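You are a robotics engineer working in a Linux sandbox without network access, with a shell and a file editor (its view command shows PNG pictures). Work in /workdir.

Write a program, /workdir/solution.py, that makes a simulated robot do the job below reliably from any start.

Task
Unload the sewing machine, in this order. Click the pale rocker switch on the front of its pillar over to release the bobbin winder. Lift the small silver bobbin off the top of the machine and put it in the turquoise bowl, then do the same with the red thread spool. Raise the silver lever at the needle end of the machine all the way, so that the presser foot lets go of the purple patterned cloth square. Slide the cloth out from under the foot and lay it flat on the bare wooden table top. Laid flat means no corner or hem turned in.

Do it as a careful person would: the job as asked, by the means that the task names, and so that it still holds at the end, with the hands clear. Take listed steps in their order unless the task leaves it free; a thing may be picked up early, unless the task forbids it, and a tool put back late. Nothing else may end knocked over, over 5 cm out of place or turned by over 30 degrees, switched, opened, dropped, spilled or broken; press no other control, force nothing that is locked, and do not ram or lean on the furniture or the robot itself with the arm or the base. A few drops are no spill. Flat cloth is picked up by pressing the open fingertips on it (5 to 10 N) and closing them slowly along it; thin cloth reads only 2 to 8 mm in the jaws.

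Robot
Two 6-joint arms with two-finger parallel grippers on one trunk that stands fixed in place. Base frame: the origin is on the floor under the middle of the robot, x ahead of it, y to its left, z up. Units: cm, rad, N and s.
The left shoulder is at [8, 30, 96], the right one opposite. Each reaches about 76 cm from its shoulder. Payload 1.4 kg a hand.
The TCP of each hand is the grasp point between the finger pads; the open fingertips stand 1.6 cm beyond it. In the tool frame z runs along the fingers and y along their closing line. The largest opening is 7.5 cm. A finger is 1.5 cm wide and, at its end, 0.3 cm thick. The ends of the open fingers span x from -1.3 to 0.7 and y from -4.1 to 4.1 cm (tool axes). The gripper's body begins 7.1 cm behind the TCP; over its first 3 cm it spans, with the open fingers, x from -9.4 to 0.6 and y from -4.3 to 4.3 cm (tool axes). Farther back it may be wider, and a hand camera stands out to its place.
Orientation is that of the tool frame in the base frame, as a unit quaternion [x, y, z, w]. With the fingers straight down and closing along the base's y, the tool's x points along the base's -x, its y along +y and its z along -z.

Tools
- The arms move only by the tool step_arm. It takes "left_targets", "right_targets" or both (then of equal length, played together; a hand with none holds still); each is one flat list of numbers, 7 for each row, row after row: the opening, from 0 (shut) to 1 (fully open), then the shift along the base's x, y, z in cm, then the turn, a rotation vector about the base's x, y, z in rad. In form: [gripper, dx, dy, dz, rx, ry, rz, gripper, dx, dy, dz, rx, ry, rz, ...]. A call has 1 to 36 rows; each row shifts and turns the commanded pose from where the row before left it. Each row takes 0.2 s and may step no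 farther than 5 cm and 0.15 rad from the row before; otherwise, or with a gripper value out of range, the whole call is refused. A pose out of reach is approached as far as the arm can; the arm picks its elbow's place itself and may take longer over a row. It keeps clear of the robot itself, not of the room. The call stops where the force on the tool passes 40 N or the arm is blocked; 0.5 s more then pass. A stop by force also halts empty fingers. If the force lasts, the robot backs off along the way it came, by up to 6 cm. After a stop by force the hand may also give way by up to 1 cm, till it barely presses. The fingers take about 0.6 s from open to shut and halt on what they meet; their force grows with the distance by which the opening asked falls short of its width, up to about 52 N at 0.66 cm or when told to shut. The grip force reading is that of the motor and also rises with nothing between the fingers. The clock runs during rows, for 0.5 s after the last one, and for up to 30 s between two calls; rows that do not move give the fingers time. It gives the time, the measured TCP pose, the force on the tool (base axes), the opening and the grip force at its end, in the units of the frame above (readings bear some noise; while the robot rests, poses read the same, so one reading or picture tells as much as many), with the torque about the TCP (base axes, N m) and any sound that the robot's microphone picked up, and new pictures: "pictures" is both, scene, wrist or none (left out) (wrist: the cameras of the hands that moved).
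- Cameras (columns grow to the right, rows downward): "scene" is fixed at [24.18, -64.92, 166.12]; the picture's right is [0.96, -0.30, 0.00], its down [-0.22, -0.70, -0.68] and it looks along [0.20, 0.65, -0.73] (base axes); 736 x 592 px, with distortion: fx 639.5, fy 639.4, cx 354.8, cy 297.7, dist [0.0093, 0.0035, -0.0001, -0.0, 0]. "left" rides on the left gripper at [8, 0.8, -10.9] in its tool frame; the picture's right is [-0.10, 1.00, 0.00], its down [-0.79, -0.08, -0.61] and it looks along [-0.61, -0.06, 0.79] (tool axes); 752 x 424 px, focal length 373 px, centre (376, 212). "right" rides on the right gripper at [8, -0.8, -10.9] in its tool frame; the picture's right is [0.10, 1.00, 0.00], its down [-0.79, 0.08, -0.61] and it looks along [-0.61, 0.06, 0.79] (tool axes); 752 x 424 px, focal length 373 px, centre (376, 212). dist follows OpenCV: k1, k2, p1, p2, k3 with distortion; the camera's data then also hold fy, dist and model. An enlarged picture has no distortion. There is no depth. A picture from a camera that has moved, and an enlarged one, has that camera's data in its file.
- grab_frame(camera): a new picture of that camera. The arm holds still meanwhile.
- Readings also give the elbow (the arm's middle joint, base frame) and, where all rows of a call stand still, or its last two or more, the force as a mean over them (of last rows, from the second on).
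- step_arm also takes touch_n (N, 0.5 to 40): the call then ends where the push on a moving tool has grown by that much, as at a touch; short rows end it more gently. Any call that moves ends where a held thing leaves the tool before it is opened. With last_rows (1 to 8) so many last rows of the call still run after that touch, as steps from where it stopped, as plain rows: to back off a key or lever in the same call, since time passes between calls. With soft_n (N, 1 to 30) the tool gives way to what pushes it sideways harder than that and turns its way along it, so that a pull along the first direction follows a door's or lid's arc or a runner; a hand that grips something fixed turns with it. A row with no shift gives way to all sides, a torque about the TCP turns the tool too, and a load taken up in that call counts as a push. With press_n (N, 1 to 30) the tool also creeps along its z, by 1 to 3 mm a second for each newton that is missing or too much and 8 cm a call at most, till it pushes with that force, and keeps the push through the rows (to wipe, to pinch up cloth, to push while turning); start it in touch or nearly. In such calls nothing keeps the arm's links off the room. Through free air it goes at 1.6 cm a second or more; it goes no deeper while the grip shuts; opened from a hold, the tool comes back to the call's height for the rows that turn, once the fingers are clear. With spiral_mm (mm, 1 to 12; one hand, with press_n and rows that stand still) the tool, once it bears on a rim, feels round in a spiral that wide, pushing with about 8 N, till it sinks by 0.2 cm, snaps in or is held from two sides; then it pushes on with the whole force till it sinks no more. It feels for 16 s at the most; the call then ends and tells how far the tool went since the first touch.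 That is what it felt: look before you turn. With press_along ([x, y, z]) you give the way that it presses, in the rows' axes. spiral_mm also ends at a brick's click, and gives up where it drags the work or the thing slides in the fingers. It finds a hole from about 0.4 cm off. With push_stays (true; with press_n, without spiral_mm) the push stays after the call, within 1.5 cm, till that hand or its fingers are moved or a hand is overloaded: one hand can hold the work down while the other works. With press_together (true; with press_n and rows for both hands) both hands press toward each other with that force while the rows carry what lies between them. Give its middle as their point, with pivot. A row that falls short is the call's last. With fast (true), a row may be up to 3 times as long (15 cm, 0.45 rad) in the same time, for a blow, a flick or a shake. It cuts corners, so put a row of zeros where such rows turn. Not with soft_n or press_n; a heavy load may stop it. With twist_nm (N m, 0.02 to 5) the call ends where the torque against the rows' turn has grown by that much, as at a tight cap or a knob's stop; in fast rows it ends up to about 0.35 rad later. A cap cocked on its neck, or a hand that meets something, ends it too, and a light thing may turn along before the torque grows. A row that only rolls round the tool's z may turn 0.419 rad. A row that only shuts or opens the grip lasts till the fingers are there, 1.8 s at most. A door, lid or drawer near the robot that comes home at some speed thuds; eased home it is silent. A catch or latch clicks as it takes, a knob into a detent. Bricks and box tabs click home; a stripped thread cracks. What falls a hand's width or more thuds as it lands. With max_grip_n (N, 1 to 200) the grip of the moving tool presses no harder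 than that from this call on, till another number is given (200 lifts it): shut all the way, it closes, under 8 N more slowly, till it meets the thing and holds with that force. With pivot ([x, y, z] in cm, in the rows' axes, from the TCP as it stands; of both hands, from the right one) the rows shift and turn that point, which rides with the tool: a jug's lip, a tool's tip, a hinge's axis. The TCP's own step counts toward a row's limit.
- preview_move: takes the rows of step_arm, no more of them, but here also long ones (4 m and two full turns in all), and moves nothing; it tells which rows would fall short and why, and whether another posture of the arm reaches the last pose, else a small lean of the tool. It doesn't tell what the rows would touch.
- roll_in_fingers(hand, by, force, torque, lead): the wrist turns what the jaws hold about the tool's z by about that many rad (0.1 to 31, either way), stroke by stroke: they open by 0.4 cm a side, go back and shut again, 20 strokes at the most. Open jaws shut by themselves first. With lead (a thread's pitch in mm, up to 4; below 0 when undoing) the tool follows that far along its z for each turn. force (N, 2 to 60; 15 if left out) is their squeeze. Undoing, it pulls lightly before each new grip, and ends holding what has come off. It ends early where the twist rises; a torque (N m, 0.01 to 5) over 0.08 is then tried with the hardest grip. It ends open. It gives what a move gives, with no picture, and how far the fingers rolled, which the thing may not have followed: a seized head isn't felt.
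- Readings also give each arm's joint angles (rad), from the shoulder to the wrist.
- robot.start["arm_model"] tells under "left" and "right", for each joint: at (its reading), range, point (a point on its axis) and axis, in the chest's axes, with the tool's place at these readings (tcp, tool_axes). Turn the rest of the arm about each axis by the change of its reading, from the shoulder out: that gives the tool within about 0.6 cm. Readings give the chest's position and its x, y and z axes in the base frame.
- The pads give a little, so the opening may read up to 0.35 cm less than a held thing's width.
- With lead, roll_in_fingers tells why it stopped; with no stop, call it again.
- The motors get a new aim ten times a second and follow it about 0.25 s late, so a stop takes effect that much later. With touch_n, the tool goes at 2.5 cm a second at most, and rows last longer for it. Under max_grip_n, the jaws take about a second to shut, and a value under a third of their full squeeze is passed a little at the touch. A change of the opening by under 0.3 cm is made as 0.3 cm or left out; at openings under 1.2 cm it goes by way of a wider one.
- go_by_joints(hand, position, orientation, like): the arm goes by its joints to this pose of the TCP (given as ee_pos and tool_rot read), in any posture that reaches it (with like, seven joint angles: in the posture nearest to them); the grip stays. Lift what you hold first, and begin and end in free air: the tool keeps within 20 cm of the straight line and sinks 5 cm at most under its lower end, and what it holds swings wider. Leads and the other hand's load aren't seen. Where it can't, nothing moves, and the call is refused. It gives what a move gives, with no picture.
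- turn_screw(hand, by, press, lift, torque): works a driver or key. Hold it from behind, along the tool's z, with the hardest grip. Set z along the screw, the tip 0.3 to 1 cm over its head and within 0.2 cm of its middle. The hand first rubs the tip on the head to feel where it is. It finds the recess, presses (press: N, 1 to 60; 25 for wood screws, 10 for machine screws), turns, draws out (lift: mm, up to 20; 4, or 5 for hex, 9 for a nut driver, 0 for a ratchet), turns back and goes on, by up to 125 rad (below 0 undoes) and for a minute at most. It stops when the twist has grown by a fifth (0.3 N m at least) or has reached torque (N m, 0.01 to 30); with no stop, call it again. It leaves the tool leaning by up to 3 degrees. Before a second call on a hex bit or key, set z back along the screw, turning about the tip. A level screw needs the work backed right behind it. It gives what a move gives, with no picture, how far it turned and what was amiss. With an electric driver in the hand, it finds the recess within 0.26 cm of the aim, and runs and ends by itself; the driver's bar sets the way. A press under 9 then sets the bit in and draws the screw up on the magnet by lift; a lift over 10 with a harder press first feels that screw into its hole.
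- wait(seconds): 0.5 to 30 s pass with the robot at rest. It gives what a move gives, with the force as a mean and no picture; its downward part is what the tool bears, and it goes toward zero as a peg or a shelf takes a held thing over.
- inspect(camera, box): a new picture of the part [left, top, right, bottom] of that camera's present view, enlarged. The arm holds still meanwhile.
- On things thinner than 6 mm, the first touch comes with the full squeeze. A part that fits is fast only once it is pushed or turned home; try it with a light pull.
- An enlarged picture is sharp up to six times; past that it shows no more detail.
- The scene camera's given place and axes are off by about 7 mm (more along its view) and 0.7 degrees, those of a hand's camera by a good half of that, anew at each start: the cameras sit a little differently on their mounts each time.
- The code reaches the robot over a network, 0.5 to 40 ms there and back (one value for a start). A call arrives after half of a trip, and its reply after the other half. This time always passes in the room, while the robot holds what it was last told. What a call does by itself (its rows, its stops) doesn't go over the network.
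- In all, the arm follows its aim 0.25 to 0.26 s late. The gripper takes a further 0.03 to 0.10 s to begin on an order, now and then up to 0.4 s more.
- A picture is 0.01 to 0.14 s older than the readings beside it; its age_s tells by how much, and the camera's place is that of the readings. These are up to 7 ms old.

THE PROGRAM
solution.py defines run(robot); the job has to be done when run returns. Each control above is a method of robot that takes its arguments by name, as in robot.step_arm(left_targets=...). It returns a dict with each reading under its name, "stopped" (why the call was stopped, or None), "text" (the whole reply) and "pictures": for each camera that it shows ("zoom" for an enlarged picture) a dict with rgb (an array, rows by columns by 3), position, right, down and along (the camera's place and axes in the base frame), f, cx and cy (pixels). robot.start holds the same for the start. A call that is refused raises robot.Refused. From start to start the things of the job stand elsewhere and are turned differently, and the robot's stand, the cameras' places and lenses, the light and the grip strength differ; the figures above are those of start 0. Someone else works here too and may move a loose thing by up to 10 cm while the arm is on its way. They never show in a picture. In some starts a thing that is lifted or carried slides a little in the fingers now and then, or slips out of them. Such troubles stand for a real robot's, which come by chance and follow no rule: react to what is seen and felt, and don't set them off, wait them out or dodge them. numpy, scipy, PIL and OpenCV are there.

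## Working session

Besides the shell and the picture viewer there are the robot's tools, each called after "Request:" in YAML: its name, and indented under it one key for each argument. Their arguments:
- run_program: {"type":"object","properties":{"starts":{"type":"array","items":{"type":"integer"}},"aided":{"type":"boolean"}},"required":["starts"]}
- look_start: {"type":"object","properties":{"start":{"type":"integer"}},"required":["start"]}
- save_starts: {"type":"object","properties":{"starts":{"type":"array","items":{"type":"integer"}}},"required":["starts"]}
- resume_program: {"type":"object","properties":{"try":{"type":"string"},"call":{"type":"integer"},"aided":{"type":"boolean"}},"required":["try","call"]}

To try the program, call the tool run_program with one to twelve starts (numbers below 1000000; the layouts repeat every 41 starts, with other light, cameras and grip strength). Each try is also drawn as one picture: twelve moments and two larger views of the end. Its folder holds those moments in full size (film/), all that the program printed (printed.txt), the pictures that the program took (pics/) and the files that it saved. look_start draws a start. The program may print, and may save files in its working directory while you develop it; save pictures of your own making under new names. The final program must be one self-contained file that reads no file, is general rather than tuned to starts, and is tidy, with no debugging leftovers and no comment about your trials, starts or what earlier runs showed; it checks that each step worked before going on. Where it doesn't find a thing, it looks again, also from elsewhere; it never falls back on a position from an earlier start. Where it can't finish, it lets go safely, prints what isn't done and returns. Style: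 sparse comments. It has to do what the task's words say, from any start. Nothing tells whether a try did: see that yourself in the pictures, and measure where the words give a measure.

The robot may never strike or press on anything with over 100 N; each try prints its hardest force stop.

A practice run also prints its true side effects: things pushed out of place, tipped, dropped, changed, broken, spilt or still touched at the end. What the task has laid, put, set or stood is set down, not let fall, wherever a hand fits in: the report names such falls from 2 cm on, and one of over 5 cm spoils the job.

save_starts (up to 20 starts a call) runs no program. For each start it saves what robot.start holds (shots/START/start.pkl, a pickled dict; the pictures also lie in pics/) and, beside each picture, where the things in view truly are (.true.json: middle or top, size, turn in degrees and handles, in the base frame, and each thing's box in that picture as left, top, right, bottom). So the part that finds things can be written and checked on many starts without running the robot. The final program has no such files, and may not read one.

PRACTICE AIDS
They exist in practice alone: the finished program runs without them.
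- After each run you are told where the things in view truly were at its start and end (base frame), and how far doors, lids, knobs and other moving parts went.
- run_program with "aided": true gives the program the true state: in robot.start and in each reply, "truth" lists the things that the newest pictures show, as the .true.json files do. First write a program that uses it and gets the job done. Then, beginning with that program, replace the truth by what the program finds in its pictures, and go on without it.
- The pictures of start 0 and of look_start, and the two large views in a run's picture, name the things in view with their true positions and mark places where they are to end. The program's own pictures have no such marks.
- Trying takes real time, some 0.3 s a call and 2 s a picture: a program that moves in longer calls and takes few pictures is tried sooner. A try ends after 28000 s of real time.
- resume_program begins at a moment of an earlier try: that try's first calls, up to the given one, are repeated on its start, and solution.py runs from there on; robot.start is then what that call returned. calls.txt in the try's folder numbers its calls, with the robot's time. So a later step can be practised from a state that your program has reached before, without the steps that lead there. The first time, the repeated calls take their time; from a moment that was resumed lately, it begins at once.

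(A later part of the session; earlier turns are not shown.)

View /workdir/view/a.png

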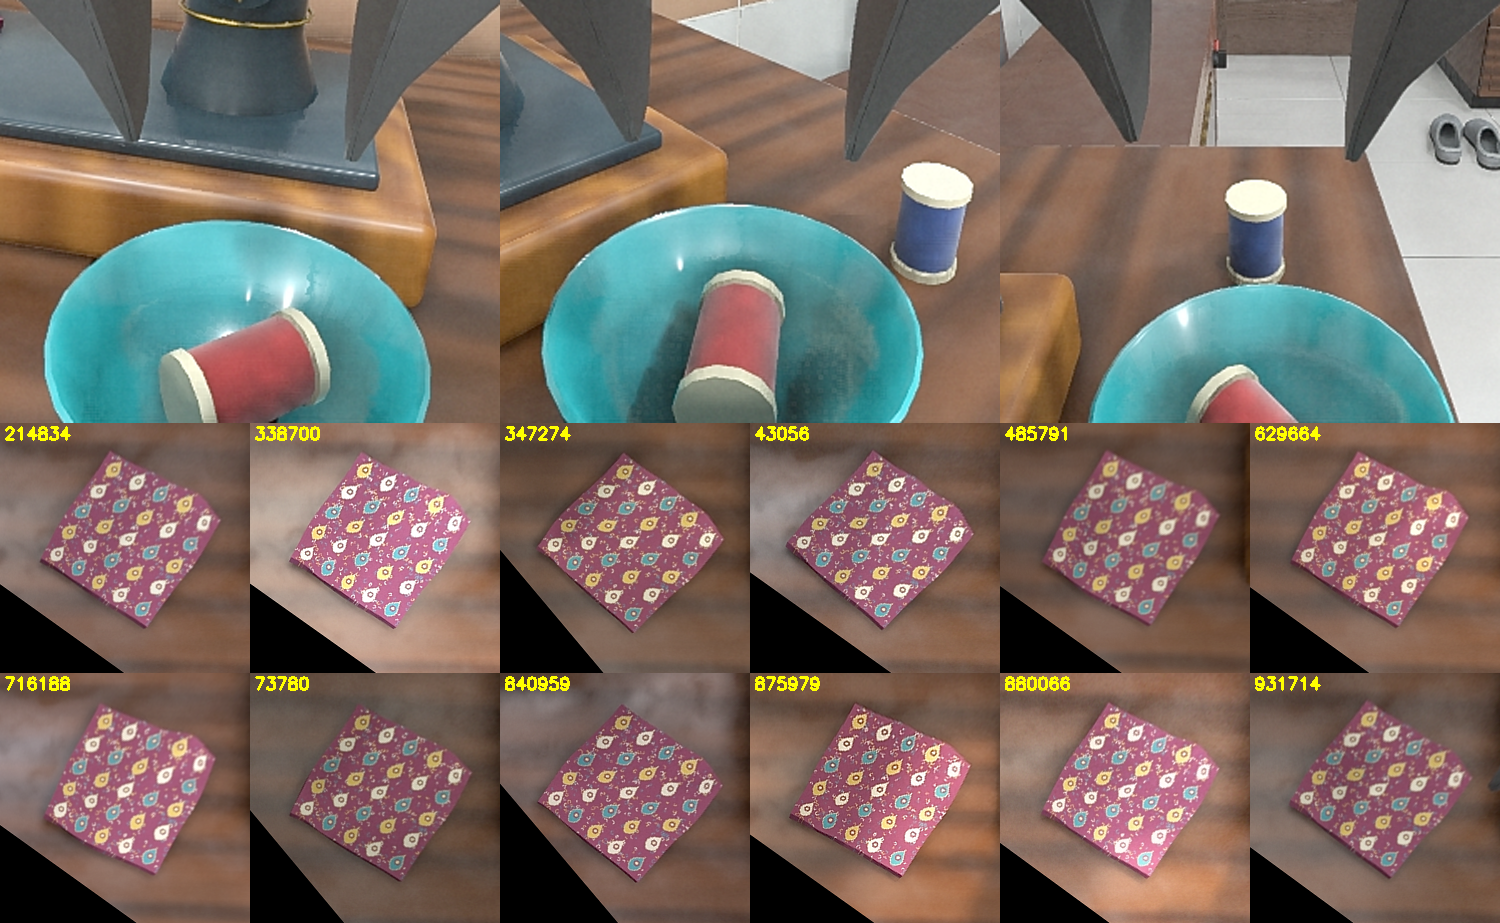

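```bash
cd /workdir && md5sum solution.py dev/final_c.py && python3 -c "
s=[502, 7781, 19364, 65537, 123457, 250001, 333331, 444449, 555557, 666679, 777781, 999983]
print([x%41 for x in s])"
```

```text
7209d663781f559734f3fee5b401571b  solution.py
7209d663781f559734f3fee5b401571b  dev/final_c.py
[10, 32, 12, 19, 6, 24, 1, 9, 7, 19, 11, 34]
```

Request:
run_program:
  starts: [502,7781,19364,65537,123457,250001,333331,444449,555557,666679,777781,999983]

```text
start 502: the program ran to its end; ended at 208 s after 149 calls; force stops 0; side effects: none; picture: runs/071_start502/film.png
truly, at the start (base frame, cm): bobbin winder clutch middle [69.9, -7.9, 95.0], turned to 16.0 degrees (shut 0.0, open 16.0); bobbin middle [73.9, -6.0, 101.2], turned -135.0 degrees; turquoise bowl middle [56.1, -14.8, 78.5], turned 136.0 degrees; red thread spool middle [68.6, -0.7, 102.4], turned -135.0 degrees; presser foot lever middle [53.4, 16.2, 90.3], turned to 50.0 degrees (shut 0.0, open 50.0); unsewn pot holder middle [55.2, 10.3, 81.8], its own corners [[45.9, 10.7, 81.9], [54.7, 1.4, 81.8], [64.3, 9.9, 81.8], [55.5, 19.1, 81.8]], 100% lying open; mending table top [40.3, 29.0, 76.0], turned -45.0 degrees; iron heat dial middle [44.9, 42.8, 83.9], turned to 0.0 degrees (shut 0.0, open 270.0); iron middle [43.8, 43.8, 83.6], turned -45.0 degrees; thread tension knob middle [52.8, 9.7, 94.5], turned to 0.0 degrees (shut 0.0, open 240.0); blue thread spool middle [70.7, -28.3, 78.2], turned -135.0 degrees; stitch length knob middle [69.4, -8.3, 89.0], turned to 0.0 degrees (shut 0.0, open 180.0); sewing machine middle [65.1, 2.8, 88.7], turned -45.0 degrees; iron cord middle [32.4, 66.9, 80.9]; thread drawer middle [69.6, -16.7, 62.8], slid to 0.0 (shut 0.0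, open 32.8); sewing machine flywheel middle [77.4, -9.5, 96.5], turned to -0.0 degrees (shut 0.0, open 360.0)
truly, at the end (base frame, cm): bobbin winder clutch middle [69.9, -7.9, 95.1], turned to 0.0 degrees (shut 0.0, open 16.0); bobbin middle [58.1, -14.4, 77.4], turned -75.0 degrees; turquoise bowl middle [56.2, -14.9, 78.5], turned 135.0 degrees; red thread spool middle [55.8, -15.2, 78.8], turned -125.0 degrees; presser foot lever middle [52.8, 16.8, 92.0], turned to 0.0 degrees (shut 0.0, open 50.0); unsewn pot holder middle [37.7, 23.2, 76.4], its own corners [[30.4, 28.8, 76.6], [32.2, 16.5, 76.3], [44.7, 17.5, 76.3], [42.9, 30.1, 76.3]], 100% lying open; mending table top [40.3, 29.0, 76.0], turned -45.0 degrees; iron heat dial middle [44.9, 42.8, 83.9], turned to 0.0 degrees (shut 0.0, open 270.0); iron middle [43.8, 43.8, 83.6], turned -45.0 degrees; thread tension knob middle [52.8, 9.7, 94.5], turned to 0.0 degrees (shut 0.0, open 240.0); iron cord middle [32.4, 66.9, 80.9]; creased tea towel middle [1.6, 54.9, 77.5], its own corners [[-20.4, 58.5, 77.5], [3.3, 34.8, 77.5], [21.7, 50.7, 77.5], [-2.0, 74.5, 77.5]], 100% lying open; table ironing board middle [1.4, 55.2, 76.7], turned -45.0 degrees
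truly, parts that move: bobbin winder clutch turns from 0 (shut) to 16 (open) degrees: 16 at the start, -0 to 16 on the way, 0 at the end; presser foot lever turns from 0 (shut) to 50 (open) degrees: 50 at the start, -0 to 50 on the way, 0 at the end; iron heat dial turns from 0 (shut) to 270 (open) degrees: 0 at the start, 0 to 0 on the way, 0 at the end; thread tension knob turns from 0 (shut) to 240 (open) degrees: 0 at the start, 0 to 0 on the way, 0 at the end; stitch length knob turns from 0 (shut) to 180 (open) degrees: 0 at the start, 0 to 0 on the way, 0 at the end; thread drawer slides from 0 (shut) to 328 (open) mm: 0 at the start, 0 to 0 on the way, 0 at the end; sewing machine flywheel turns from 0 (shut) to 360 (open) degrees: -0 at the start, -0 to -0 on the way, -0 at the end; sewing machine crank turns from 0 (shut) to 360 (open) degrees: -0 at the start, -0 to -0 on the way, -0 at the end

start 7781: the program ran to its end; ended at 189 s after 131 calls; force stops 0; side effects: none; picture: runs/071_start7781/film.png
truly, at the start (base frame, cm): bobbin winder clutch middle [62.8, -15.0, 95.0], turned to 16.0 degrees (shut 0.0, open 16.0); bobbin middle [66.8, -13.1, 101.2], turned -135.0 degrees; turquoise bowl middle [50.8, -25.9, 78.5], turned 99.0 degrees; red thread spool middle [61.5, -7.8, 102.4], turned -135.0 degrees; presser foot lever middle [46.3, 9.1, 90.3], turned to 50.0 degrees (shut 0.0, open 50.0); unsewn pot holder middle [48.2, 3.2, 81.8], its own corners [[38.8, 3.6, 81.9], [47.7, -5.6, 81.8], [57.2, 2.8, 81.8], [48.4, 12.0, 81.8]], 100% lying open; mending table top [33.2, 21.9, 76.0], turned -45.0 degrees; iron heat dial middle [37.8, 35.7, 83.9], turned to 0.0 degrees (shut 0.0, open 270.0); iron middle [36.8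, 36.8, 83.6], turned -45.0 degrees; blue thread spool middle [63.6, -35.4, 78.2], turned -135.0 degrees; stitch length knob middle [62.4, -15.4, 89.0], turned to 0.0 degrees (shut 0.0, open 180.0); iron cord middle [25.3, 59.9, 80.9]; presser foot middle [49.2, 5.4, 83.7], slid to 1.2 (shut 0.0, open 1.2); thread tension knob middle [45.7, 2.6, 94.5], turned to 0.0 degrees (shut 0.0, open 240.0); sewing machine middle [58.0, -4.2, 88.7], turned -45.0 degrees; sewing machine flywheel middle [70.4, -16.6, 96.5], turned to -0.0 degrees (shut 0.0, open 360.0)
truly, at the end (base frame, cm): bobbin winder clutch middle [62.8, -15.0, 95.1], turned to 0.0 degrees (shut 0.0, open 16.0); bobbin middle [52.9, -25.8, 77.4], turned -83.0 degrees; turquoise bowl middle [51.0, -25.9, 78.5], turned 100.0 degrees; red thread spool middle [50.9, -26.3, 78.9], turned -135.0 degrees; presser foot lever middle [45.8, 9.7, 92.0], turned to 0.0 degrees (shut 0.0, open 50.0); unsewn pot holder middle [30.0, 14.3, 76.4], its own corners [[23.3, 20.7, 77.1], [23.8, 8.5, 76.3], [36.4, 7.9, 76.3], [35.4, 20.5, 76.3]], 100% lying open; mending table top [33.2, 21.9, 76.0], turned -45.0 degrees; iron heat dial middle [37.8, 35.7, 83.9], turned to 0.0 degrees (shut 0.0, open 270.0); iron middle [36.8, 36.8, 83.6], turned -45.0 degrees; iron cord middle [25.3, 59.9, 80.9]; presser foot middle [49.2, 5.4, 84.9], slid to 0.0 (shut 0.0, open 1.2)
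truly, parts that move: bobbin winder clutch turns from 0 (shut) to 16 (open) degrees: 16 at the start, 0 to 16 on the way, 0 at the end; presser foot lever turns from 0 (shut) to 50 (open) degrees: 50 at the start, -0 to 50 on the way, 0 at the end; iron heat dial turns from 0 (shut) to 270 (open) degrees: 0 at the start, 0 to 0 on the way, 0 at the end; stitch length knob turns from 0 (shut) to 180 (open) degrees: 0 at the start, 0 to 0 on the way, 0 at the end; presser foot slides from 0 (shut) to 12 (open) mm: 12 at the start, -0 to 12 on the way, 0 at the end; thread tension knob turns from 0 (shut) to 240 (open) degrees: 0 at the start, 0 to 0 on the way, 0 at the end; sewing machine flywheel turns from 0 (shut) to 360 (open) degrees: -0 at the start, -0 to -0 on the way, -0 at the end; thread drawer slides from 0 (shut) to 328 (open) mm: 0 at the start, 0 to 0 on the way, 0 at the end

start 19364: the program ran to its end; ended at 180 s after 127 calls; force stops 0; side effects: none; picture: runs/071_start19364/film.png
truly, at the start (base frame, cm): bobbin winder clutch middle [69.9, -15.0, 95.0], turned to 16.0 degrees (shut 0.0, open 16.0); bobbin middle [73.9, -13.1, 101.2], turned -135.0 degrees; turquoise bowl middle [55.4, -24.0, 78.5], turned -30.0 degrees; red thread spool middle [68.6, -7.8, 102.4], turned -135.0 degrees; presser foot lever middle [53.4, 9.1, 90.3], turned to 50.0 degrees (shut 0.0, open 50.0); unsewn pot holder middle [55.2, 3.2, 81.8], its own corners [[45.9, 3.6, 81.9], [54.7, -5.6, 81.8], [64.3, 2.8, 81.8], [55.5, 12.0, 81.8]], 100% lying open; mending table top [40.3, 21.9, 76.0], turned -45.0 degrees; iron heat dial middle [44.9, 35.7, 83.9], turned to 0.0 degrees (shut 0.0, open 270.0); iron middle [43.8, 36.8, 83.6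], turned -45.0 degrees; presser foot middle [56.3, 5.4, 83.7], slid to 1.2 (shut 0.0, open 1.2); thread tension knob middle [52.8, 2.6, 94.5], turned to 0.0 degrees (shut 0.0, open 240.0); iron cord middle [32.4, 59.9, 80.9]; stitch length knob middle [69.4, -15.4, 89.0], turned to 0.0 degrees (shut 0.0, open 180.0); blue thread spool middle [70.7, -35.4, 78.2], turned -135.0 degrees; sewing machine middle [65.1, -4.2, 88.7], turned -45.0 degrees; iron plug middle [34.5, 67.0, 99.0], turned -45.0 degrees
truly, at the end (base frame, cm): bobbin winder clutch middle [69.9, -15.0, 95.1], turned to 0.0 degrees (shut 0.0, open 16.0); bobbin middle [57.5, -23.3, 77.4], turned -78.0 degrees; turquoise bowl middle [55.6, -23.7, 78.5], turned -27.0 degrees; red thread spool middle [55.6, -23.7, 78.9], turned -146.0 degrees; presser foot lever middle [52.8, 9.7, 92.0], turned to 0.0 degrees (shut 0.0, open 50.0); unsewn pot holder middle [37.5, 16.9, 76.4], its own corners [[29.9, 22.0, 76.7], [32.3, 9.8, 76.3], [44.8, 11.7, 76.3], [42.3, 24.1, 76.3]], 100% lying open; mending table top [40.3, 21.9, 76.0], turned -45.0 degrees; iron heat dial middle [44.9, 35.7, 83.9], turned to 0.0 degrees (shut 0.0, open 270.0); iron middle [43.8, 36.8, 83.6], turned -45.0 degrees; iron plug middle [34.5, 67.0, 99.0], turned -45.0 degrees; iron cord middle [32.4, 59.9, 80.9]; creased tea towel middle [1.6, 47.9, 77.5], its own corners [[-20.4, 51.4, 77.5], [3.3, 27.7, 77.5], [21.7, 43.7, 77.5], [-2.0, 67.4, 77.5]], 100% lying open; table ironing board middle [1.4, 48.1, 76.7], turned -45.0 degrees; thread tension knob middle [52.8, 2.6, 94.5], turned to 0.0 degrees (shut 0.0, open 240.0)
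truly, parts that move: bobbin winder clutch turns from 0 (shut) to 16 (open) degrees: 16 at the start, -0 to 16 on the way, 0 at the end; presser foot lever turns from 0 (shut) to 50 (open) degrees: 50 at the start, -0 to 50 on the way, 0 at the end; iron heat dial turns from 0 (shut) to 270 (open) degrees: 0 at the start, 0 to 0 on the way, 0 at the end; presser foot slides from 0 (shut) to 12 (open) mm: 12 at the start, 0 to 12 on the way, 0 at the end; thread tension knob turns from 0 (shut) to 240 (open) degrees: 0 at the start, 0 to 0 on the way, 0 at the end; stitch length knob turns from 0 (shut) to 180 (open) degrees: 0 at the start, 0 to 0 on the way, 0 at the end; sewing machine flywheel turns from 0 (shut) to 360 (open) degrees: -0 at the start, -0 to -0 on the way, 0 at the end; sewing machine crank turns from 0 (shut) to 360 (open) degrees: -0 at the start, -0 to -0 on the way, 0 at the end

start 65537: the program ran to its end; ended at 186 s after 132 calls; force stops 0; side effects: none; picture: runs/071_start65537/film.png
truly, at the start (base frame, cm): bobbin winder clutch middle [62.8, -15.0, 95.0], turned to 16.0 degrees (shut 0.0, open 16.0); bobbin middle [66.8, -13.1, 101.2], turned -135.0 degrees; turquoise bowl middle [44.1, -19.2, 78.5], turned -91.0 degrees; red thread spool middle [61.5, -7.8, 102.4], turned -135.0 degrees; presser foot lever middle [46.3, 9.1, 90.3], turned to 50.0 degrees (shut 0.0, open 50.0); unsewn pot holder middle [48.2, 3.2, 81.8], its own corners [[38.8, 3.6, 81.9], [47.7, -5.6, 81.8], [57.2, 2.8, 81.8], [48.4, 12.0, 81.8]], 100% lying open; mending table top [33.2, 21.9, 76.0], turned -45.0 degrees; iron heat dial middle [37.8, 35.7, 83.9], turned to 0.0 degrees (shut 0.0, open 270.0); iron middle [36.8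, 36.8, 83.6], turned -45.0 degrees; blue thread spool middle [63.6, -35.4, 78.2], turned -135.0 degrees; stitch length knob middle [62.4, -15.4, 89.0], turned to 0.0 degrees (shut 0.0, open 180.0); iron cord middle [25.3, 59.9, 80.9]; presser foot middle [49.2, 5.4, 83.7], slid to 1.2 (shut 0.0, open 1.2); thread tension knob middle [45.7, 2.6, 94.5], turned to 0.0 degrees (shut 0.0, open 240.0); sewing machine middle [58.0, -4.2, 88.7], turned -45.0 degrees; sewing machine flywheel middle [70.4, -16.6, 96.5], turned to -0.0 degrees (shut 0.0, open 360.0)
truly, at the end (base frame, cm): bobbin winder clutch middle [62.8, -15.0, 95.1], turned to 0.0 degrees (shut 0.0, open 16.0); bobbin middle [46.4, -18.5, 77.4], turned -66.0 degrees; turquoise bowl middle [44.5, -19.2, 78.5], turned -88.0 degrees; red thread spool middle [44.2, -19.7, 78.8], turned -113.0 degrees; presser foot lever middle [45.8, 9.7, 92.0], turned to 0.0 degrees (shut 0.0, open 50.0); unsewn pot holder middle [31.0, 14.9, 76.4], its own corners [[23.0, 19.6, 77.2], [26.3, 7.9, 76.3], [38.7, 10.3, 76.3], [34.8, 22.3, 76.3]], 100% lying open; mending table top [33.2, 21.9, 76.0], turned -45.0 degrees; iron heat dial middle [37.8, 35.7, 83.9], turned to 0.0 degrees (shut 0.0, open 270.0); iron middle [36.8, 36.8, 83.6], turned -45.0 degrees; iron cord middle [25.3, 59.9, 80.9]; thread tension knob middle [45.7, 2.6, 94.5], turned to 0.0 degrees (shut 0.0, open 240.0); presser foot middle [49.2, 5.4, 84.9], slid to 0.0 (shut 0.0, open 1.2)
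truly, parts that move: bobbin winder clutch turns from 0 (shut) to 16 (open) degrees: 16 at the start, -0 to 16 on the way, 0 at the end; presser foot lever turns from 0 (shut) to 50 (open) degrees: 50 at the start, -0 to 50 on the way, 0 at the end; iron heat dial turns from 0 (shut) to 270 (open) degrees: 0 at the start, 0 to 0 on the way, 0 at the end; stitch length knob turns from 0 (shut) to 180 (open) degrees: 0 at the start, 0 to 0 on the way, 0 at the end; presser foot slides from 0 (shut) to 12 (open) mm: 12 at the start, -0 to 12 on the way, 0 at the end; thread tension knob turns from 0 (shut) to 240 (open) degrees: 0 at the start, 0 to 0 on the way, 0 at the end; sewing machine flywheel turns from 0 (shut) to 360 (open) degrees: -0 at the start, -0 to -0 on the way, -0 at the end; thread drawer slides from 0 (shut) to 328 (open) mm: 0 at the start, 0 to 0 on the way, 0 at the end

start 123457: the program ran to its end; ended at 189 s after 134 calls; force stops 0; side effects: none; picture: runs/071_start123457/film.png
truly, at the start (base frame, cm): bobbin winder clutch middle [69.9, -7.9, 95.0], turned to 16.0 degrees (shut 0.0, open 16.0); bobbin middle [73.9, -6.0, 101.2], turned -135.0 degrees; turquoise bowl middle [47.4, -9.5, 78.5], turned 124.0 degrees; red thread spool middle [68.6, -0.7, 102.4], turned -135.0 degrees; presser foot lever middle [53.4, 16.2, 90.3], turned to 50.0 degrees (shut 0.0, open 50.0); unsewn pot holder middle [55.2, 10.3, 81.8], its own corners [[45.9, 10.7, 81.9], [54.7, 1.4, 81.8], [64.3, 9.9, 81.8], [55.5, 19.1, 81.8]], 100% lying open; mending table top [40.3, 29.0, 76.0], turned -45.0 degrees; iron heat dial middle [44.9, 42.8, 83.9], turned to 0.0 degrees (shut 0.0, open 270.0); iron middle [43.8, 43.8, 83.6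], turned -45.0 degrees; presser foot middle [56.3, 12.5, 83.7], slid to 1.2 (shut 0.0, open 1.2); thread tension knob middle [52.8, 9.7, 94.5], turned to 0.0 degrees (shut 0.0, open 240.0); blue thread spool middle [70.7, -28.3, 78.2], turned -135.0 degrees; stitch length knob middle [69.4, -8.3, 89.0], turned to 0.0 degrees (shut 0.0, open 180.0); sewing machine middle [65.1, 2.8, 88.7], turned -45.0 degrees; iron cord middle [32.4, 66.9, 80.9]; thread drawer middle [69.6, -16.7, 62.8], slid to 0.0 (shut 0.0, open 32.8)
truly, at the end (base frame, cm): bobbin winder clutch middle [69.9, -7.9, 95.1], turned to 0.0 degrees (shut 0.0, open 16.0); bobbin middle [47.7, -9.3, 77.0], turned -129.0 degrees; turquoise bowl middle [47.7, -9.3, 78.5], turned 125.0 degrees; red thread spool middle [48.5, -9.1, 78.9], turned -65.0 degrees; presser foot lever middle [52.8, 16.8, 92.0], turned to 0.0 degrees (shut 0.0, open 50.0); unsewn pot holder middle [37.7, 22.7, 76.4], its own corners [[30.5, 27.9, 76.8], [32.3, 15.7, 76.3], [44.7, 17.2, 76.3], [42.8, 29.7, 76.3]], 100% lying open; mending table top [40.3, 29.0, 76.0], turned -45.0 degrees; iron heat dial middle [44.9, 42.8, 83.9], turned to 0.0 degrees (shut 0.0, open 270.0); iron middle [43.8, 43.8, 83.6], turned -45.0 degrees; thread tension knob middle [52.8, 9.7, 94.5], turned to 0.0 degrees (shut 0.0, open 240.0); iron plug middle [34.5, 74.1, 99.0], turned -45.0 degrees; presser foot middle [56.3, 12.5, 84.9], slid to 0.0 (shut 0.0, open 1.2); iron cord middle [32.4, 66.9, 80.9]; creased tea towel middle [1.6, 54.9, 77.5], its own corners [[-20.4, 58.5, 77.5], [3.3, 34.8, 77.5], [21.7, 50.7, 77.5], [-2.0, 74.5, 77.5]], 100% lying open; table ironing board middle [1.4, 55.2, 76.7], turned -45.0 degrees
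truly, parts that move: bobbin winder clutch turns from 0 (shut) to 16 (open) degrees: 16 at the start, -0 to 16 on the way, 0 at the end; presser foot lever turns from 0 (shut) to 50 (open) degrees: 50 at the start, -0 to 50 on the way, 0 at the end; iron heat dial turns from 0 (shut) to 270 (open) degrees: 0 at the start, 0 to 0 on the way, 0 at the end; presser foot slides from 0 (shut) to 12 (open) mm: 12 at the start, -0 to 12 on the way, 0 at the end; thread tension knob turns from 0 (shut) to 240 (open) degrees: 0 at the start, 0 to 0 on the way, 0 at the end; stitch length knob turns from 0 (shut) to 180 (open) degrees: 0 at the start, 0 to 0 on the way, 0 at the end; thread drawer slides from 0 (shut) to 328 (open) mm: 0 at the start, 0 to 0 on the way, 0 at the end; sewing machine flywheel turns from 0 (shut) to 360 (open) degrees: -0 at the start, -0 to -0 on the way, -0 at the end

start 250001: the program ran to its end; ended at 185 s after 129 calls; force stops 0; side effects: none; picture: runs/071_start250001/film.png
truly, at the start (base frame, cm): bobbin winder clutch middle [62.8, -15.0, 95.0], turned to 16.0 degrees (shut 0.0, open 16.0); bobbin middle [66.8, -13.1, 101.2], turned -135.0 degrees; turquoise bowl middle [49.9, -24.5, 78.5], turned -140.0 degrees; red thread spool middle [61.5, -7.8, 102.4], turned -135.0 degrees; presser foot lever middle [46.3, 9.1, 90.3], turned to 50.0 degrees (shut 0.0, open 50.0); unsewn pot holder middle [48.2, 3.2, 81.8], its own corners [[38.8, 3.6, 81.9], [47.7, -5.6, 81.8], [57.2, 2.8, 81.8], [48.4, 12.0, 81.8]], 100% lying open; mending table top [33.2, 21.9, 76.0], turned -45.0 degrees; iron heat dial middle [37.8, 35.7, 83.9], turned to 0.0 degrees (shut 0.0, open 270.0); iron middle [36.8, 36.8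, 83.6], turned -45.0 degrees; blue thread spool middle [63.6, -35.4, 78.2], turned -135.0 degrees; stitch length knob middle [62.4, -15.4, 89.0], turned to 0.0 degrees (shut 0.0, open 180.0); presser foot middle [49.2, 5.4, 83.7], slid to 1.2 (shut 0.0, open 1.2); iron cord middle [25.3, 59.9, 80.9]; thread tension knob middle [45.7, 2.6, 94.5], turned to 0.0 degrees (shut 0.0, open 240.0); sewing machine middle [58.0, -4.2, 88.7], turned -45.0 degrees; sewing machine flywheel middle [70.4, -16.6, 96.5], turned to -0.0 degrees (shut 0.0, open 360.0)
truly, at the end (base frame, cm): bobbin winder clutch middle [62.8, -15.0, 95.1], turned to 0.0 degrees (shut 0.0, open 16.0); bobbin middle [52.1, -24.4, 77.4], turned -80.0 degrees; turquoise bowl middle [50.2, -24.6, 78.5], turned -141.0 degrees; red thread spool middle [50.3, -25.1, 79.0], turned -134.0 degrees; presser foot lever middle [45.8, 9.7, 92.0], turned to 0.0 degrees (shut 0.0, open 50.0); unsewn pot holder middle [30.6, 15.8, 76.5], its own corners [[22.3, 19.7, 77.5], [26.4, 9.0, 76.3], [38.7, 11.7, 76.4], [33.6, 23.3, 76.3]], 97% lying open; mending table top [33.2, 21.9, 76.0], turned -45.0 degrees; iron heat dial middle [37.8, 35.7, 83.9], turned to 0.0 degrees (shut 0.0, open 270.0); iron middle [36.8, 36.8, 83.6], turned -45.0 degrees; iron plug middle [27.4, 67.0, 99.0], turned -45.0 degrees; iron cord middle [25.3, 59.9, 80.9]; thread tension knob middle [45.7, 2.6, 94.5], turned to 0.0 degrees (shut 0.0, open 240.0); presser foot middle [49.2, 5.4, 84.9], slid to 0.0 (shut 0.0, open 1.2)
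truly, parts that move: bobbin winder clutch turns from 0 (shut) to 16 (open) degrees: 16 at the start, -0 to 16 on the way, 0 at the end; presser foot lever turns from 0 (shut) to 50 (open) degrees: 50 at the start, -0 to 50 on the way, 0 at the end; iron heat dial turns from 0 (shut) to 270 (open) degrees: 0 at the start, 0 to 0 on the way, 0 at the end; stitch length knob turns from 0 (shut) to 180 (open) degrees: 0 at the start, 0 to 0 on the way, 0 at the end; presser foot slides from 0 (shut) to 12 (open) mm: 12 at the start, 0 to 12 on the way, 0 at the end; thread tension knob turns from 0 (shut) to 240 (open) degrees: 0 at the start, 0 to 0 on the way, 0 at the end; sewing machine flywheel turns from 0 (shut) to 360 (open) degrees: -0 at the start, -0 to -0 on the way, 0 at the end; thread drawer slides from 0 (shut) to 328 (open) mm: 0 at the start, 0 to 0 on the way, 0 at the end

start 333331: the program ran to its end; ended at 182 s after 126 calls; force stops 0; side effects: none; picture: runs/071_start333331/film.png
truly, at the start (base frame, cm): bobbin winder clutch middle [76.9, -22.1, 95.0], turned to 16.0 degrees (shut 0.0, open 16.0); bobbin middle [81.0, -20.2, 101.2], turned -135.0 degrees; turquoise bowl middle [62.4, -30.5, 78.5], turned 69.0 degrees; red thread spool middle [75.7, -14.8, 102.4], turned -135.0 degrees; presser foot lever middle [60.4, 2.1, 90.3], turned to 50.0 degrees (shut 0.0, open 50.0); unsewn pot holder middle [62.3, -3.8, 81.8], its own corners [[52.9, -3.5, 81.9], [61.8, -12.7, 81.8], [71.4, -4.3, 81.8], [62.5, 5.0, 81.8]], 100% lying open; mending table top [47.4, 14.8, 76.0], turned -45.0 degrees; iron heat dial middle [52.0, 28.6, 83.9], turned to 0.0 degrees (shut 0.0, open 270.0); iron middle [50.9, 29.7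, 83.6], turned -45.0 degrees; iron cord middle [39.4, 52.8, 80.9]; iron plug middle [41.6, 60.0, 99.0], turned -45.0 degrees; thread tension knob middle [59.9, -4.5, 94.5], turned to 0.0 degrees (shut 0.0, open 240.0); creased tea towel middle [8.7, 40.8, 77.5], its own corners [[-13.3, 44.4, 77.5], [10.4, 20.7, 77.5], [28.8, 36.6, 77.5], [5.0, 60.4, 77.5]], 100% lying open; table ironing board middle [8.5, 41.0, 76.7], turned -45.0 degrees; presser foot middle [63.4, -1.7, 83.7], slid to 1.2 (shut 0.0, open 1.2); stitch length knob middle [76.5, -22.5, 89.0], turned to 0.0 degrees (shut 0.0, open 180.0)
truly, at the end (base frame, cm): bobbin winder clutch middle [76.9, -22.1, 95.1], turned to 0.0 degrees (shut 0.0, open 16.0); bobbin middle [64.4, -30.0, 77.4], turned -89.0 degrees; turquoise bowl middle [62.4, -30.5, 78.5], turned 69.0 degrees; red thread spool middle [62.7, -31.9, 78.4], turned -112.0 degrees; presser foot lever middle [59.9, 2.6, 92.0], turned to 0.0 degrees (shut 0.0, open 50.0); unsewn pot holder middle [44.9, 9.7, 76.4], its own corners [[37.0, 14.0, 76.7], [40.3, 2.2, 76.3], [52.5, 5.2, 76.4], [49.1, 17.3, 76.3]], 100% lying open; mending table top [47.4, 14.8, 76.0], turned -45.0 degrees; iron plug middle [41.6, 60.0, 99.0], turned -45.0 degrees; iron cord middle [39.4, 52.8, 80.9]; iron heat dial middle [52.0, 28.6, 83.9], turned to 0.0 degrees (shut 0.0, open 270.0); creased tea towel middle [8.7, 40.8, 77.5], its own corners [[-13.3, 44.4, 77.5], [10.4, 20.7, 77.5], [28.8, 36.6, 77.5], [5.0, 60.4, 77.5]], 100% lying open; table ironing board middle [8.5, 41.0, 76.7], turned -45.0 degrees; iron middle [50.9, 29.7, 83.6], turned -45.0 degrees
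truly, parts that move: bobbin winder clutch turns from 0 (shut) to 16 (open) degrees: 16 at the start, -0 to 16 on the way, 0 at the end; presser foot lever turns from 0 (shut) to 50 (open) degrees: 50 at the start, -0 to 50 on the way, 0 at the end; iron heat dial turns from 0 (shut) to 270 (open) degrees: 0 at the start, 0 to 0 on the way, 0 at the end; thread tension knob turns from 0 (shut) to 240 (open) degrees: 0 at the start, 0 to 0 on the way, 0 at the end; presser foot slides from 0 (shut) to 12 (open) mm: 12 at the start, -0 to 12 on the way, 0 at the end; stitch length knob turns from 0 (shut) to 180 (open) degrees: 0 at the start, 0 to 0 on the way, 0 at the end; sewing machine flywheel turns from 0 (shut) to 360 (open) degrees: -0 at the start, -0 to -0 on the way, -0 at the end; sewing machine crank turns from 0 (shut) to 360 (open) degrees: -0 at the start, -0 to -0 on the way, -0 at the end

start 444449: the program ran to its end; ended at 188 s after 129 calls; force stops 0; side effects: none; picture: runs/071_start444449/film.png
truly, at the start (base frame, cm): bobbin winder clutch middle [76.9, -22.1, 95.0], turned to 16.0 degrees (shut 0.0, open 16.0); bobbin middle [81.0, -20.2, 101.2], turned -135.0 degrees; turquoise bowl middle [58.5, -26.3, 78.5], turned -24.0 degrees; red thread spool middle [75.7, -14.8, 102.4], turned -135.0 degrees; presser foot lever middle [60.4, 2.1, 90.3], turned to 50.0 degrees (shut 0.0, open 50.0); unsewn pot holder middle [62.3, -3.8, 81.8], its own corners [[52.9, -3.5, 81.9], [61.8, -12.7, 81.8], [71.4, -4.3, 81.8], [62.5, 5.0, 81.8]], 100% lying open; mending table top [47.4, 14.8, 76.0], turned -45.0 degrees; iron heat dial middle [52.0, 28.6, 83.9], turned to 0.0 degrees (shut 0.0, open 270.0); iron middle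 [50.9, 29.7, 83.6], turned -45.0 degrees; iron cord middle [39.4, 52.8, 80.9]; iron plug middle [41.6, 60.0, 99.0], turned -45.0 degrees; thread tension knob middle [59.9, -4.5, 94.5], turned to 0.0 degrees (shut 0.0, open 240.0); creased tea towel middle [8.7, 40.8, 77.5], its own corners [[-13.3, 44.4, 77.5], [10.4, 20.7, 77.5], [28.8, 36.6, 77.5], [5.0, 60.4, 77.5]], 100% lying open; table ironing board middle [8.5, 41.0, 76.7], turned -45.0 degrees; presser foot middle [63.4, -1.7, 83.7], slid to 1.2 (shut 0.0, open 1.2); stitch length knob middle [76.5, -22.5, 89.0], turned to 0.0 degrees (shut 0.0, open 180.0)
truly, at the end (base frame, cm): bobbin winder clutch middle [76.9, -22.1, 95.1], turned to 0.0 degrees (shut 0.0, open 16.0); bobbin middle [60.8, -26.2, 77.4], turned -83.0 degrees; turquoise bowl middle [58.9, -26.1, 78.5], turned -23.0 degrees; red thread spool middle [58.7, -26.2, 78.9], turned -137.0 degrees; presser foot lever middle [59.9, 2.6, 92.0], turned to 0.0 degrees (shut 0.0, open 50.0); unsewn pot holder middle [44.7, 9.0, 76.4], its own corners [[37.0, 13.3, 76.7], [40.2, 1.5, 76.3], [52.3, 4.4, 76.3], [49.1, 16.5, 76.3]], 100% lying open; mending table top [47.4, 14.8, 76.0], turned -45.0 degrees; iron plug middle [41.6, 60.0, 99.0], turned -45.0 degrees; creased tea towel middle [8.7, 40.8, 77.5], its own corners [[-13.3, 44.4, 77.5], [10.4, 20.7, 77.5], [28.8, 36.6, 77.5], [5.0, 60.4, 77.5]], 100% lying open; iron cord middle [39.4, 52.8, 80.9]; iron heat dial middle [52.0, 28.6, 83.9], turned to 0.0 degrees (shut 0.0, open 270.0); table ironing board middle [8.5, 41.0, 76.7], turned -45.0 degrees; iron middle [50.9, 29.7, 83.6], turned -45.0 degrees
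truly, parts that move: bobbin winder clutch turns from 0 (shut) to 16 (open) degrees: 16 at the start, 0 to 16 on the way, 0 at the end; presser foot lever turns from 0 (shut) to 50 (open) degrees: 50 at the start, -0 to 50 on the way, 0 at the end; iron heat dial turns from 0 (shut) to 270 (open) degrees: 0 at the start, 0 to 0 on the way, 0 at the end; thread tension knob turns from 0 (shut) to 240 (open) degrees: 0 at the start, 0 to 0 on the way, 0 at the end; presser foot slides from 0 (shut) to 12 (open) mm: 12 at the start, 0 to 12 on the way, 0 at the end; stitch length knob turns from 0 (shut) to 180 (open) degrees: 0 at the start, 0 to 0 on the way, 0 at the end; sewing machine flywheel turns from 0 (shut) to 360 (open) degrees: -0 at the start, -0 to -0 on the way, 0 at the end; sewing machine crank turns from 0 (shut) to 360 (open) degrees: -0 at the start, -0 to -0 on the way, 0 at the end

start 555557: the program ran to its end; ended at 307 s after 181 calls; force stops 0; side effects: none; picture: runs/071_start555557/film.png
truly, at the start (base frame, cm): bobbin winder clutch middle [69.9, -15.0, 95.0], turned to 16.0 degrees (shut 0.0, open 16.0); bobbin middle [73.9, -13.1, 101.2], turned -135.0 degrees; turquoise bowl middle [59.3, -26.2, 78.5], turned -69.0 degrees; red thread spool middle [68.6, -7.8, 102.4], turned -135.0 degrees; presser foot lever middle [53.4, 9.1, 90.3], turned to 50.0 degrees (shut 0.0, open 50.0); unsewn pot holder middle [55.2, 3.2, 81.8], its own corners [[45.9, 3.6, 81.9], [54.7, -5.6, 81.8], [64.3, 2.8, 81.8], [55.5, 12.0, 81.8]], 100% lying open; mending table top [40.3, 21.9, 76.0], turned -45.0 degrees; iron heat dial middle [44.9, 35.7, 83.9], turned to 0.0 degrees (shut 0.0, open 270.0); iron middle [43.8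, 36.8, 83.6], turned -45.0 degrees; presser foot middle [56.3, 5.4, 83.7], slid to 1.2 (shut 0.0, open 1.2); thread tension knob middle [52.8, 2.6, 94.5], turned to 0.0 degrees (shut 0.0, open 240.0); iron cord middle [32.4, 59.9, 80.9]; blue thread spool middle [70.7, -35.4, 78.2], turned -135.0 degrees; stitch length knob middle [69.4, -15.4, 89.0], turned to 0.0 degrees (shut 0.0, open 180.0); sewing machine middle [65.1, -4.2, 88.7], turned -45.0 degrees; thread drawer middle [69.6, -23.8, 62.8], slid to 0.0 (shut 0.0, open 32.8)
truly, at the end (base frame, cm): bobbin winder clutch middle [69.9, -15.0, 95.1], turned to 0.0 degrees (shut 0.0, open 16.0); bobbin middle [61.2, -25.9, 77.4], turned -84.0 degrees; turquoise bowl middle [59.6, -26.1, 78.5], turned -68.0 degrees; red thread spool middle [58.7, -26.3, 78.6], turned -156.0 degrees; presser foot lever middle [52.8, 9.7, 92.0], turned to 0.0 degrees (shut 0.0, open 50.0); unsewn pot holder middle [38.8, 15.3, 76.4], its own corners [[33.2, 22.4, 76.4], [31.9, 9.9, 76.3], [44.4, 8.4, 76.3], [45.3, 21.0, 76.3]], 100% lying open; mending table top [40.3, 21.9, 76.0], turned -45.0 degrees; iron heat dial middle [44.9, 35.7, 83.9], turned to 0.0 degrees (shut 0.0, open 270.0); iron middle [43.8, 36.8, 83.6], turned -45.0 degrees; iron plug middle [34.5, 67.0, 99.0], turned -45.0 degrees; iron cord middle [32.4, 59.9, 80.9]; creased tea towel middle [1.6, 47.9, 77.5], its own corners [[-20.4, 51.4, 77.5], [3.3, 27.7, 77.5], [21.7, 43.7, 77.5], [-2.0, 67.4, 77.5]], 100% lying open; table ironing board middle [1.4, 48.1, 76.7], turned -45.0 degrees; thread tension knob middle [52.8, 2.6, 94.5], turned to 0.0 degrees (shut 0.0, open 240.0)
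truly, parts that move: bobbin winder clutch turns from 0 (shut) to 16 (open) degrees: 16 at the start, -0 to 16 on the way, 0 at the end; presser foot lever turns from 0 (shut) to 50 (open) degrees: 50 at the start, -0 to 50 on the way, 0 at the end; iron heat dial turns from 0 (shut) to 270 (open) degrees: 0 at the start, 0 to 0 on the way, 0 at the end; presser foot slides from 0 (shut) to 12 (open) mm: 12 at the start, 0 to 12 on the way, 0 at the end; thread tension knob turns from 0 (shut) to 240 (open) degrees: 0 at the start, 0 to 0 on the way, 0 at the end; stitch length knob turns from 0 (shut) to 180 (open) degrees: 0 at the start, 0 to 0 on the way, 0 at the end; thread drawer slides from 0 (shut) to 328 (open) mm: 0 at the start, 0 to 0 on the way, 0 at the end; sewing machine flywheel turns from 0 (shut) to 360 (open) degrees: -0 at the start, -0 to -0 on the way, -0 at the end

start 666679: the program ran to its end; ended at 191 s after 126 calls; force stops 0; side effects: none; picture: runs/071_start666679/film.png
truly, at the start (base frame, cm): bobbin winder clutch middle [62.8, -15.0, 95.0], turned to 16.0 degrees (shut 0.0, open 16.0); bobbin middle [66.8, -13.1, 101.2], turned -135.0 degrees; turquoise bowl middle [44.1, -19.2, 78.5], turned -91.0 degrees; red thread spool middle [61.5, -7.8, 102.4], turned -135.0 degrees; presser foot lever middle [46.3, 9.1, 90.3], turned to 50.0 degrees (shut 0.0, open 50.0); unsewn pot holder middle [48.2, 3.2, 81.8], its own corners [[38.8, 3.6, 81.9], [47.7, -5.6, 81.8], [57.2, 2.8, 81.8], [48.4, 12.0, 81.8]], 100% lying open; mending table top [33.2, 21.9, 76.0], turned -45.0 degrees; iron heat dial middle [37.8, 35.7, 83.9], turned to 0.0 degrees (shut 0.0, open 270.0); iron middle [36.8, 36.8, 83.6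], turned -45.0 degrees; blue thread spool middle [63.6, -35.4, 78.2], turned -135.0 degrees; stitch length knob middle [62.4, -15.4, 89.0], turned to 0.0 degrees (shut 0.0, open 180.0); presser foot middle [49.2, 5.4, 83.7], slid to 1.2 (shut 0.0, open 1.2); iron cord middle [25.3, 59.9, 80.9]; thread tension knob middle [45.7, 2.6, 94.5], turned to 0.0 degrees (shut 0.0, open 240.0); sewing machine middle [58.0, -4.2, 88.7], turned -45.0 degrees; sewing machine flywheel middle [70.4, -16.6, 96.5], turned to -0.0 degrees (shut 0.0, open 360.0)
truly, at the end (base frame, cm): bobbin winder clutch middle [62.8, -15.0, 95.1], turned to 0.0 degrees (shut 0.0, open 16.0); bobbin middle [46.1, -18.6, 77.4], turned -73.0 degrees; turquoise bowl middle [44.3, -19.2, 78.5], turned -90.0 degrees; red thread spool middle [44.0, -19.5, 78.8], turned -121.0 degrees; presser foot lever middle [45.8, 9.7, 92.0], turned to 0.0 degrees (shut 0.0, open 50.0); unsewn pot holder middle [31.0, 15.6, 76.4], its own corners [[23.5, 20.5, 76.7], [26.0, 8.4, 76.3], [38.2, 10.5, 76.3], [35.8, 22.8, 76.3]], 100% lying open; mending table top [33.2, 21.9, 76.0], turned -45.0 degrees; iron heat dial middle [37.8, 35.7, 83.9], turned to 0.0 degrees (shut 0.0, open 270.0); iron middle [36.8, 36.8, 83.6], turned -45.0 degrees; iron cord middle [25.3, 59.9, 80.9]; thread tension knob middle [45.7, 2.6, 94.5], turned to 0.0 degrees (shut 0.0, open 240.0); presser foot middle [49.2, 5.4, 84.9], slid to 0.0 (shut 0.0, open 1.2)
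truly, parts that move: bobbin winder clutch turns from 0 (shut) to 16 (open) degrees: 16 at the start, 0 to 16 on the way, 0 at the end; presser foot lever turns from 0 (shut) to 50 (open) degrees: 50 at the start, -0 to 50 on the way, 0 at the end; iron heat dial turns from 0 (shut) to 270 (open) degrees: 0 at the start, 0 to 0 on the way, 0 at the end; stitch length knob turns from 0 (shut) to 180 (open) degrees: 0 at the start, 0 to 0 on the way, 0 at the end; presser foot slides from 0 (shut) to 12 (open) mm: 12 at the start, 0 to 12 on the way, 0 at the end; thread tension knob turns from 0 (shut) to 240 (open) degrees: 0 at the start, 0 to 0 on the way, 0 at the end; sewing machine flywheel turns from 0 (shut) to 360 (open) degrees: -0 at the start, -0 to -0 on the way, 0 at the end; thread drawer slides from 0 (shut) to 328 (open) mm: 0 at the start, 0 to 0 on the way, 0 at the end

start 777781: the program ran to its end; ended at 186 s after 125 calls; force stops 0; side effects: none; picture: runs/071_start777781/film.png
truly, at the start (base frame, cm): bobbin winder clutch middle [62.8, -15.0, 95.0], turned to 16.0 degrees (shut 0.0, open 16.0); bobbin middle [66.8, -13.1, 101.2], turned -135.0 degrees; turquoise bowl middle [48.9, -25.9, 78.5], turned -51.0 degrees; red thread spool middle [61.5, -7.8, 102.4], turned -135.0 degrees; presser foot lever middle [46.3, 9.1, 90.3], turned to 50.0 degrees (shut 0.0, open 50.0); unsewn pot holder middle [48.2, 3.2, 81.8], its own corners [[38.8, 3.6, 81.9], [47.7, -5.6, 81.8], [57.2, 2.8, 81.8], [48.4, 12.0, 81.8]], 100% lying open; mending table top [33.2, 21.9, 76.0], turned -45.0 degrees; iron heat dial middle [37.8, 35.7, 83.9], turned to 0.0 degrees (shut 0.0, open 270.0); iron middle [36.8, 36.8, 83.6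], turned -45.0 degrees; blue thread spool middle [63.6, -35.4, 78.2], turned -135.0 degrees; stitch length knob middle [62.4, -15.4, 89.0], turned to 0.0 degrees (shut 0.0, open 180.0); presser foot middle [49.2, 5.4, 83.7], slid to 1.2 (shut 0.0, open 1.2); thread tension knob middle [45.7, 2.6, 94.5], turned to 0.0 degrees (shut 0.0, open 240.0); iron cord middle [25.3, 59.9, 80.9]; sewing machine middle [58.0, -4.2, 88.7], turned -45.0 degrees; sewing machine flywheel middle [70.4, -16.6, 96.5], turned to -0.0 degrees (shut 0.0, open 360.0)
truly, at the end (base frame, cm): bobbin winder clutch middle [62.8, -15.0, 95.1], turned to 0.0 degrees (shut 0.0, open 16.0); bobbin middle [51.0, -25.9, 77.4], turned -83.0 degrees; turquoise bowl middle [49.1, -26.0, 78.5], turned -53.0 degrees; red thread spool middle [48.7, -26.2, 78.8], turned -136.0 degrees; presser foot lever middle [45.8, 9.7, 92.0], turned to 0.0 degrees (shut 0.0, open 50.0); unsewn pot holder middle [30.8, 14.5, 76.4], its own corners [[23.5, 20.2, 77.1], [25.3, 8.2, 76.3], [37.9, 8.9, 76.3], [35.6, 21.4, 76.3]], 100% lying open; mending table top [33.2, 21.9, 76.0], turned -45.0 degrees; iron heat dial middle [37.8, 35.7, 83.9], turned to 0.0 degrees (shut 0.0, open 270.0); iron middle [36.8, 36.8, 83.6], turned -45.0 degrees; iron cord middle [25.3, 59.9, 80.9]; thread tension knob middle [45.7, 2.6, 94.5], turned to 0.0 degrees (shut 0.0, open 240.0); presser foot middle [49.2, 5.4, 84.9], slid to 0.0 (shut 0.0, open 1.2)
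truly, parts that move: bobbin winder clutch turns from 0 (shut) to 16 (open) degrees: 16 at the start, -0 to 16 on the way, 0 at the end; presser foot lever turns from 0 (shut) to 50 (open) degrees: 50 at the start, -0 to 50 on the way, 0 at the end; iron heat dial turns from 0 (shut) to 270 (open) degrees: 0 at the start, 0 to 0 on the way, 0 at the end; stitch length knob turns from 0 (shut) to 180 (open) degrees: 0 at the start, 0 to 0 on the way, 0 at the end; presser foot slides from 0 (shut) to 12 (open) mm: 12 at the start, -0 to 12 on the way, 0 at the end; thread tension knob turns from 0 (shut) to 240 (open) degrees: 0 at the start, 0 to 0 on the way, 0 at the end; sewing machine flywheel turns from 0 (shut) to 360 (open) degrees: -0 at the start, -0 to -0 on the way, -0 at the end; thread drawer slides from 0 (shut) to 328 (open) mm: 0 at the start, 0 to 0 on the way, 0 at the end

start 999983: the program ran to its end; ended at 252 s after 167 calls; force stops 0; side effects: none; picture: runs/071_start999983/film.png
truly, at the start (base frame, cm): bobbin winder clutch middle [76.9, -22.1, 95.0], turned to 16.0 degrees (shut 0.0, open 16.0); bobbin middle [81.0, -20.2, 101.2], turned -135.0 degrees; turquoise bowl middle [65.3, -34.6, 78.5], turned 52.0 degrees; red thread spool middle [75.7, -14.8, 102.4], turned -135.0 degrees; presser foot lever middle [60.4, 2.1, 90.3], turned to 50.0 degrees (shut 0.0, open 50.0); unsewn pot holder middle [62.3, -3.8, 81.8], its own corners [[52.9, -3.5, 81.9], [61.8, -12.7, 81.8], [71.4, -4.3, 81.8], [62.5, 5.0, 81.8]], 100% lying open; mending table top [47.4, 14.8, 76.0], turned -45.0 degrees; iron heat dial middle [52.0, 28.6, 83.9], turned to 0.0 degrees (shut 0.0, open 270.0); iron middle [50.9, 29.7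, 83.6], turned -45.0 degrees; iron cord middle [39.4, 52.8, 80.9]; iron plug middle [41.6, 60.0, 99.0], turned -45.0 degrees; thread tension knob middle [59.9, -4.5, 94.5], turned to 0.0 degrees (shut 0.0, open 240.0); creased tea towel middle [8.7, 40.8, 77.5], its own corners [[-13.3, 44.4, 77.5], [10.4, 20.7, 77.5], [28.8, 36.6, 77.5], [5.0, 60.4, 77.5]], 100% lying open; table ironing board middle [8.5, 41.0, 76.7], turned -45.0 degrees; presser foot middle [63.4, -1.7, 83.7], slid to 1.2 (shut 0.0, open 1.2); stitch length knob middle [76.5, -22.5, 89.0], turned to 0.0 degrees (shut 0.0, open 180.0)
truly, at the end (base frame, cm): bobbin winder clutch middle [76.9, -22.1, 95.1], turned to 0.0 degrees (shut 0.0, open 16.0); turquoise bowl middle [65.8, -34.7, 78.5], turned 54.0 degrees; red thread spool middle [66.7, -35.4, 78.9], turned -89.0 degrees; presser foot lever middle [59.9, 2.6, 92.0], turned to 0.0 degrees (shut 0.0, open 50.0); unsewn pot holder middle [44.7, 9.0, 76.4], its own corners [[37.1, 13.4, 76.6], [40.1, 1.5, 76.3], [52.3, 4.3, 76.3], [49.2, 16.4, 76.3]], 100% lying open; mending table top [47.4, 14.8, 76.0], turned -45.0 degrees; iron plug middle [41.6, 60.0, 99.0], turned -45.0 degrees; creased tea towel middle [8.7, 40.8, 77.5], its own corners [[-13.3, 44.4, 77.5], [10.4, 20.7, 77.5], [28.8, 36.6, 77.5], [5.0, 60.4, 77.5]], 100% lying open; iron cord middle [39.4, 52.8, 80.9]; iron heat dial middle [52.0, 28.6, 83.9], turned to 0.0 degrees (shut 0.0, open 270.0); table ironing board middle [8.5, 41.0, 76.7], turned -45.0 degrees; iron middle [50.9, 29.7, 83.6], turned -45.0 degrees
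truly, parts that move: bobbin winder clutch turns from 0 (shut) to 16 (open) degrees: 16 at the start, -0 to 16 on the way, 0 at the end; presser foot lever turns from 0 (shut) to 50 (open) degrees: 50 at the start, -0 to 50 on the way, 0 at the end; iron heat dial turns from 0 (shut) to 270 (open) degrees: 0 at the start, 0 to 0 on the way, 0 at the end; thread tension knob turns from 0 (shut) to 240 (open) degrees: 0 at the start, 0 to 0 on the way, 0 at the end; presser foot slides from 0 (shut) to 12 (open) mm: 12 at the start, 0 to 12 on the way, 0 at the end; stitch length knob turns from 0 (shut) to 180 (open) degrees: 0 at the start, 0 to 0 on the way, 0 at the end; sewing machine flywheel turns from 0 (shut) to 360 (open) degrees: -0 at the start, -0 to -0 on the way, -0 at the end; sewing machine crank turns from 0 (shut) to 360 (open) degrees: -0 at the start, -0 to -0 on the way, -0 at the end
```

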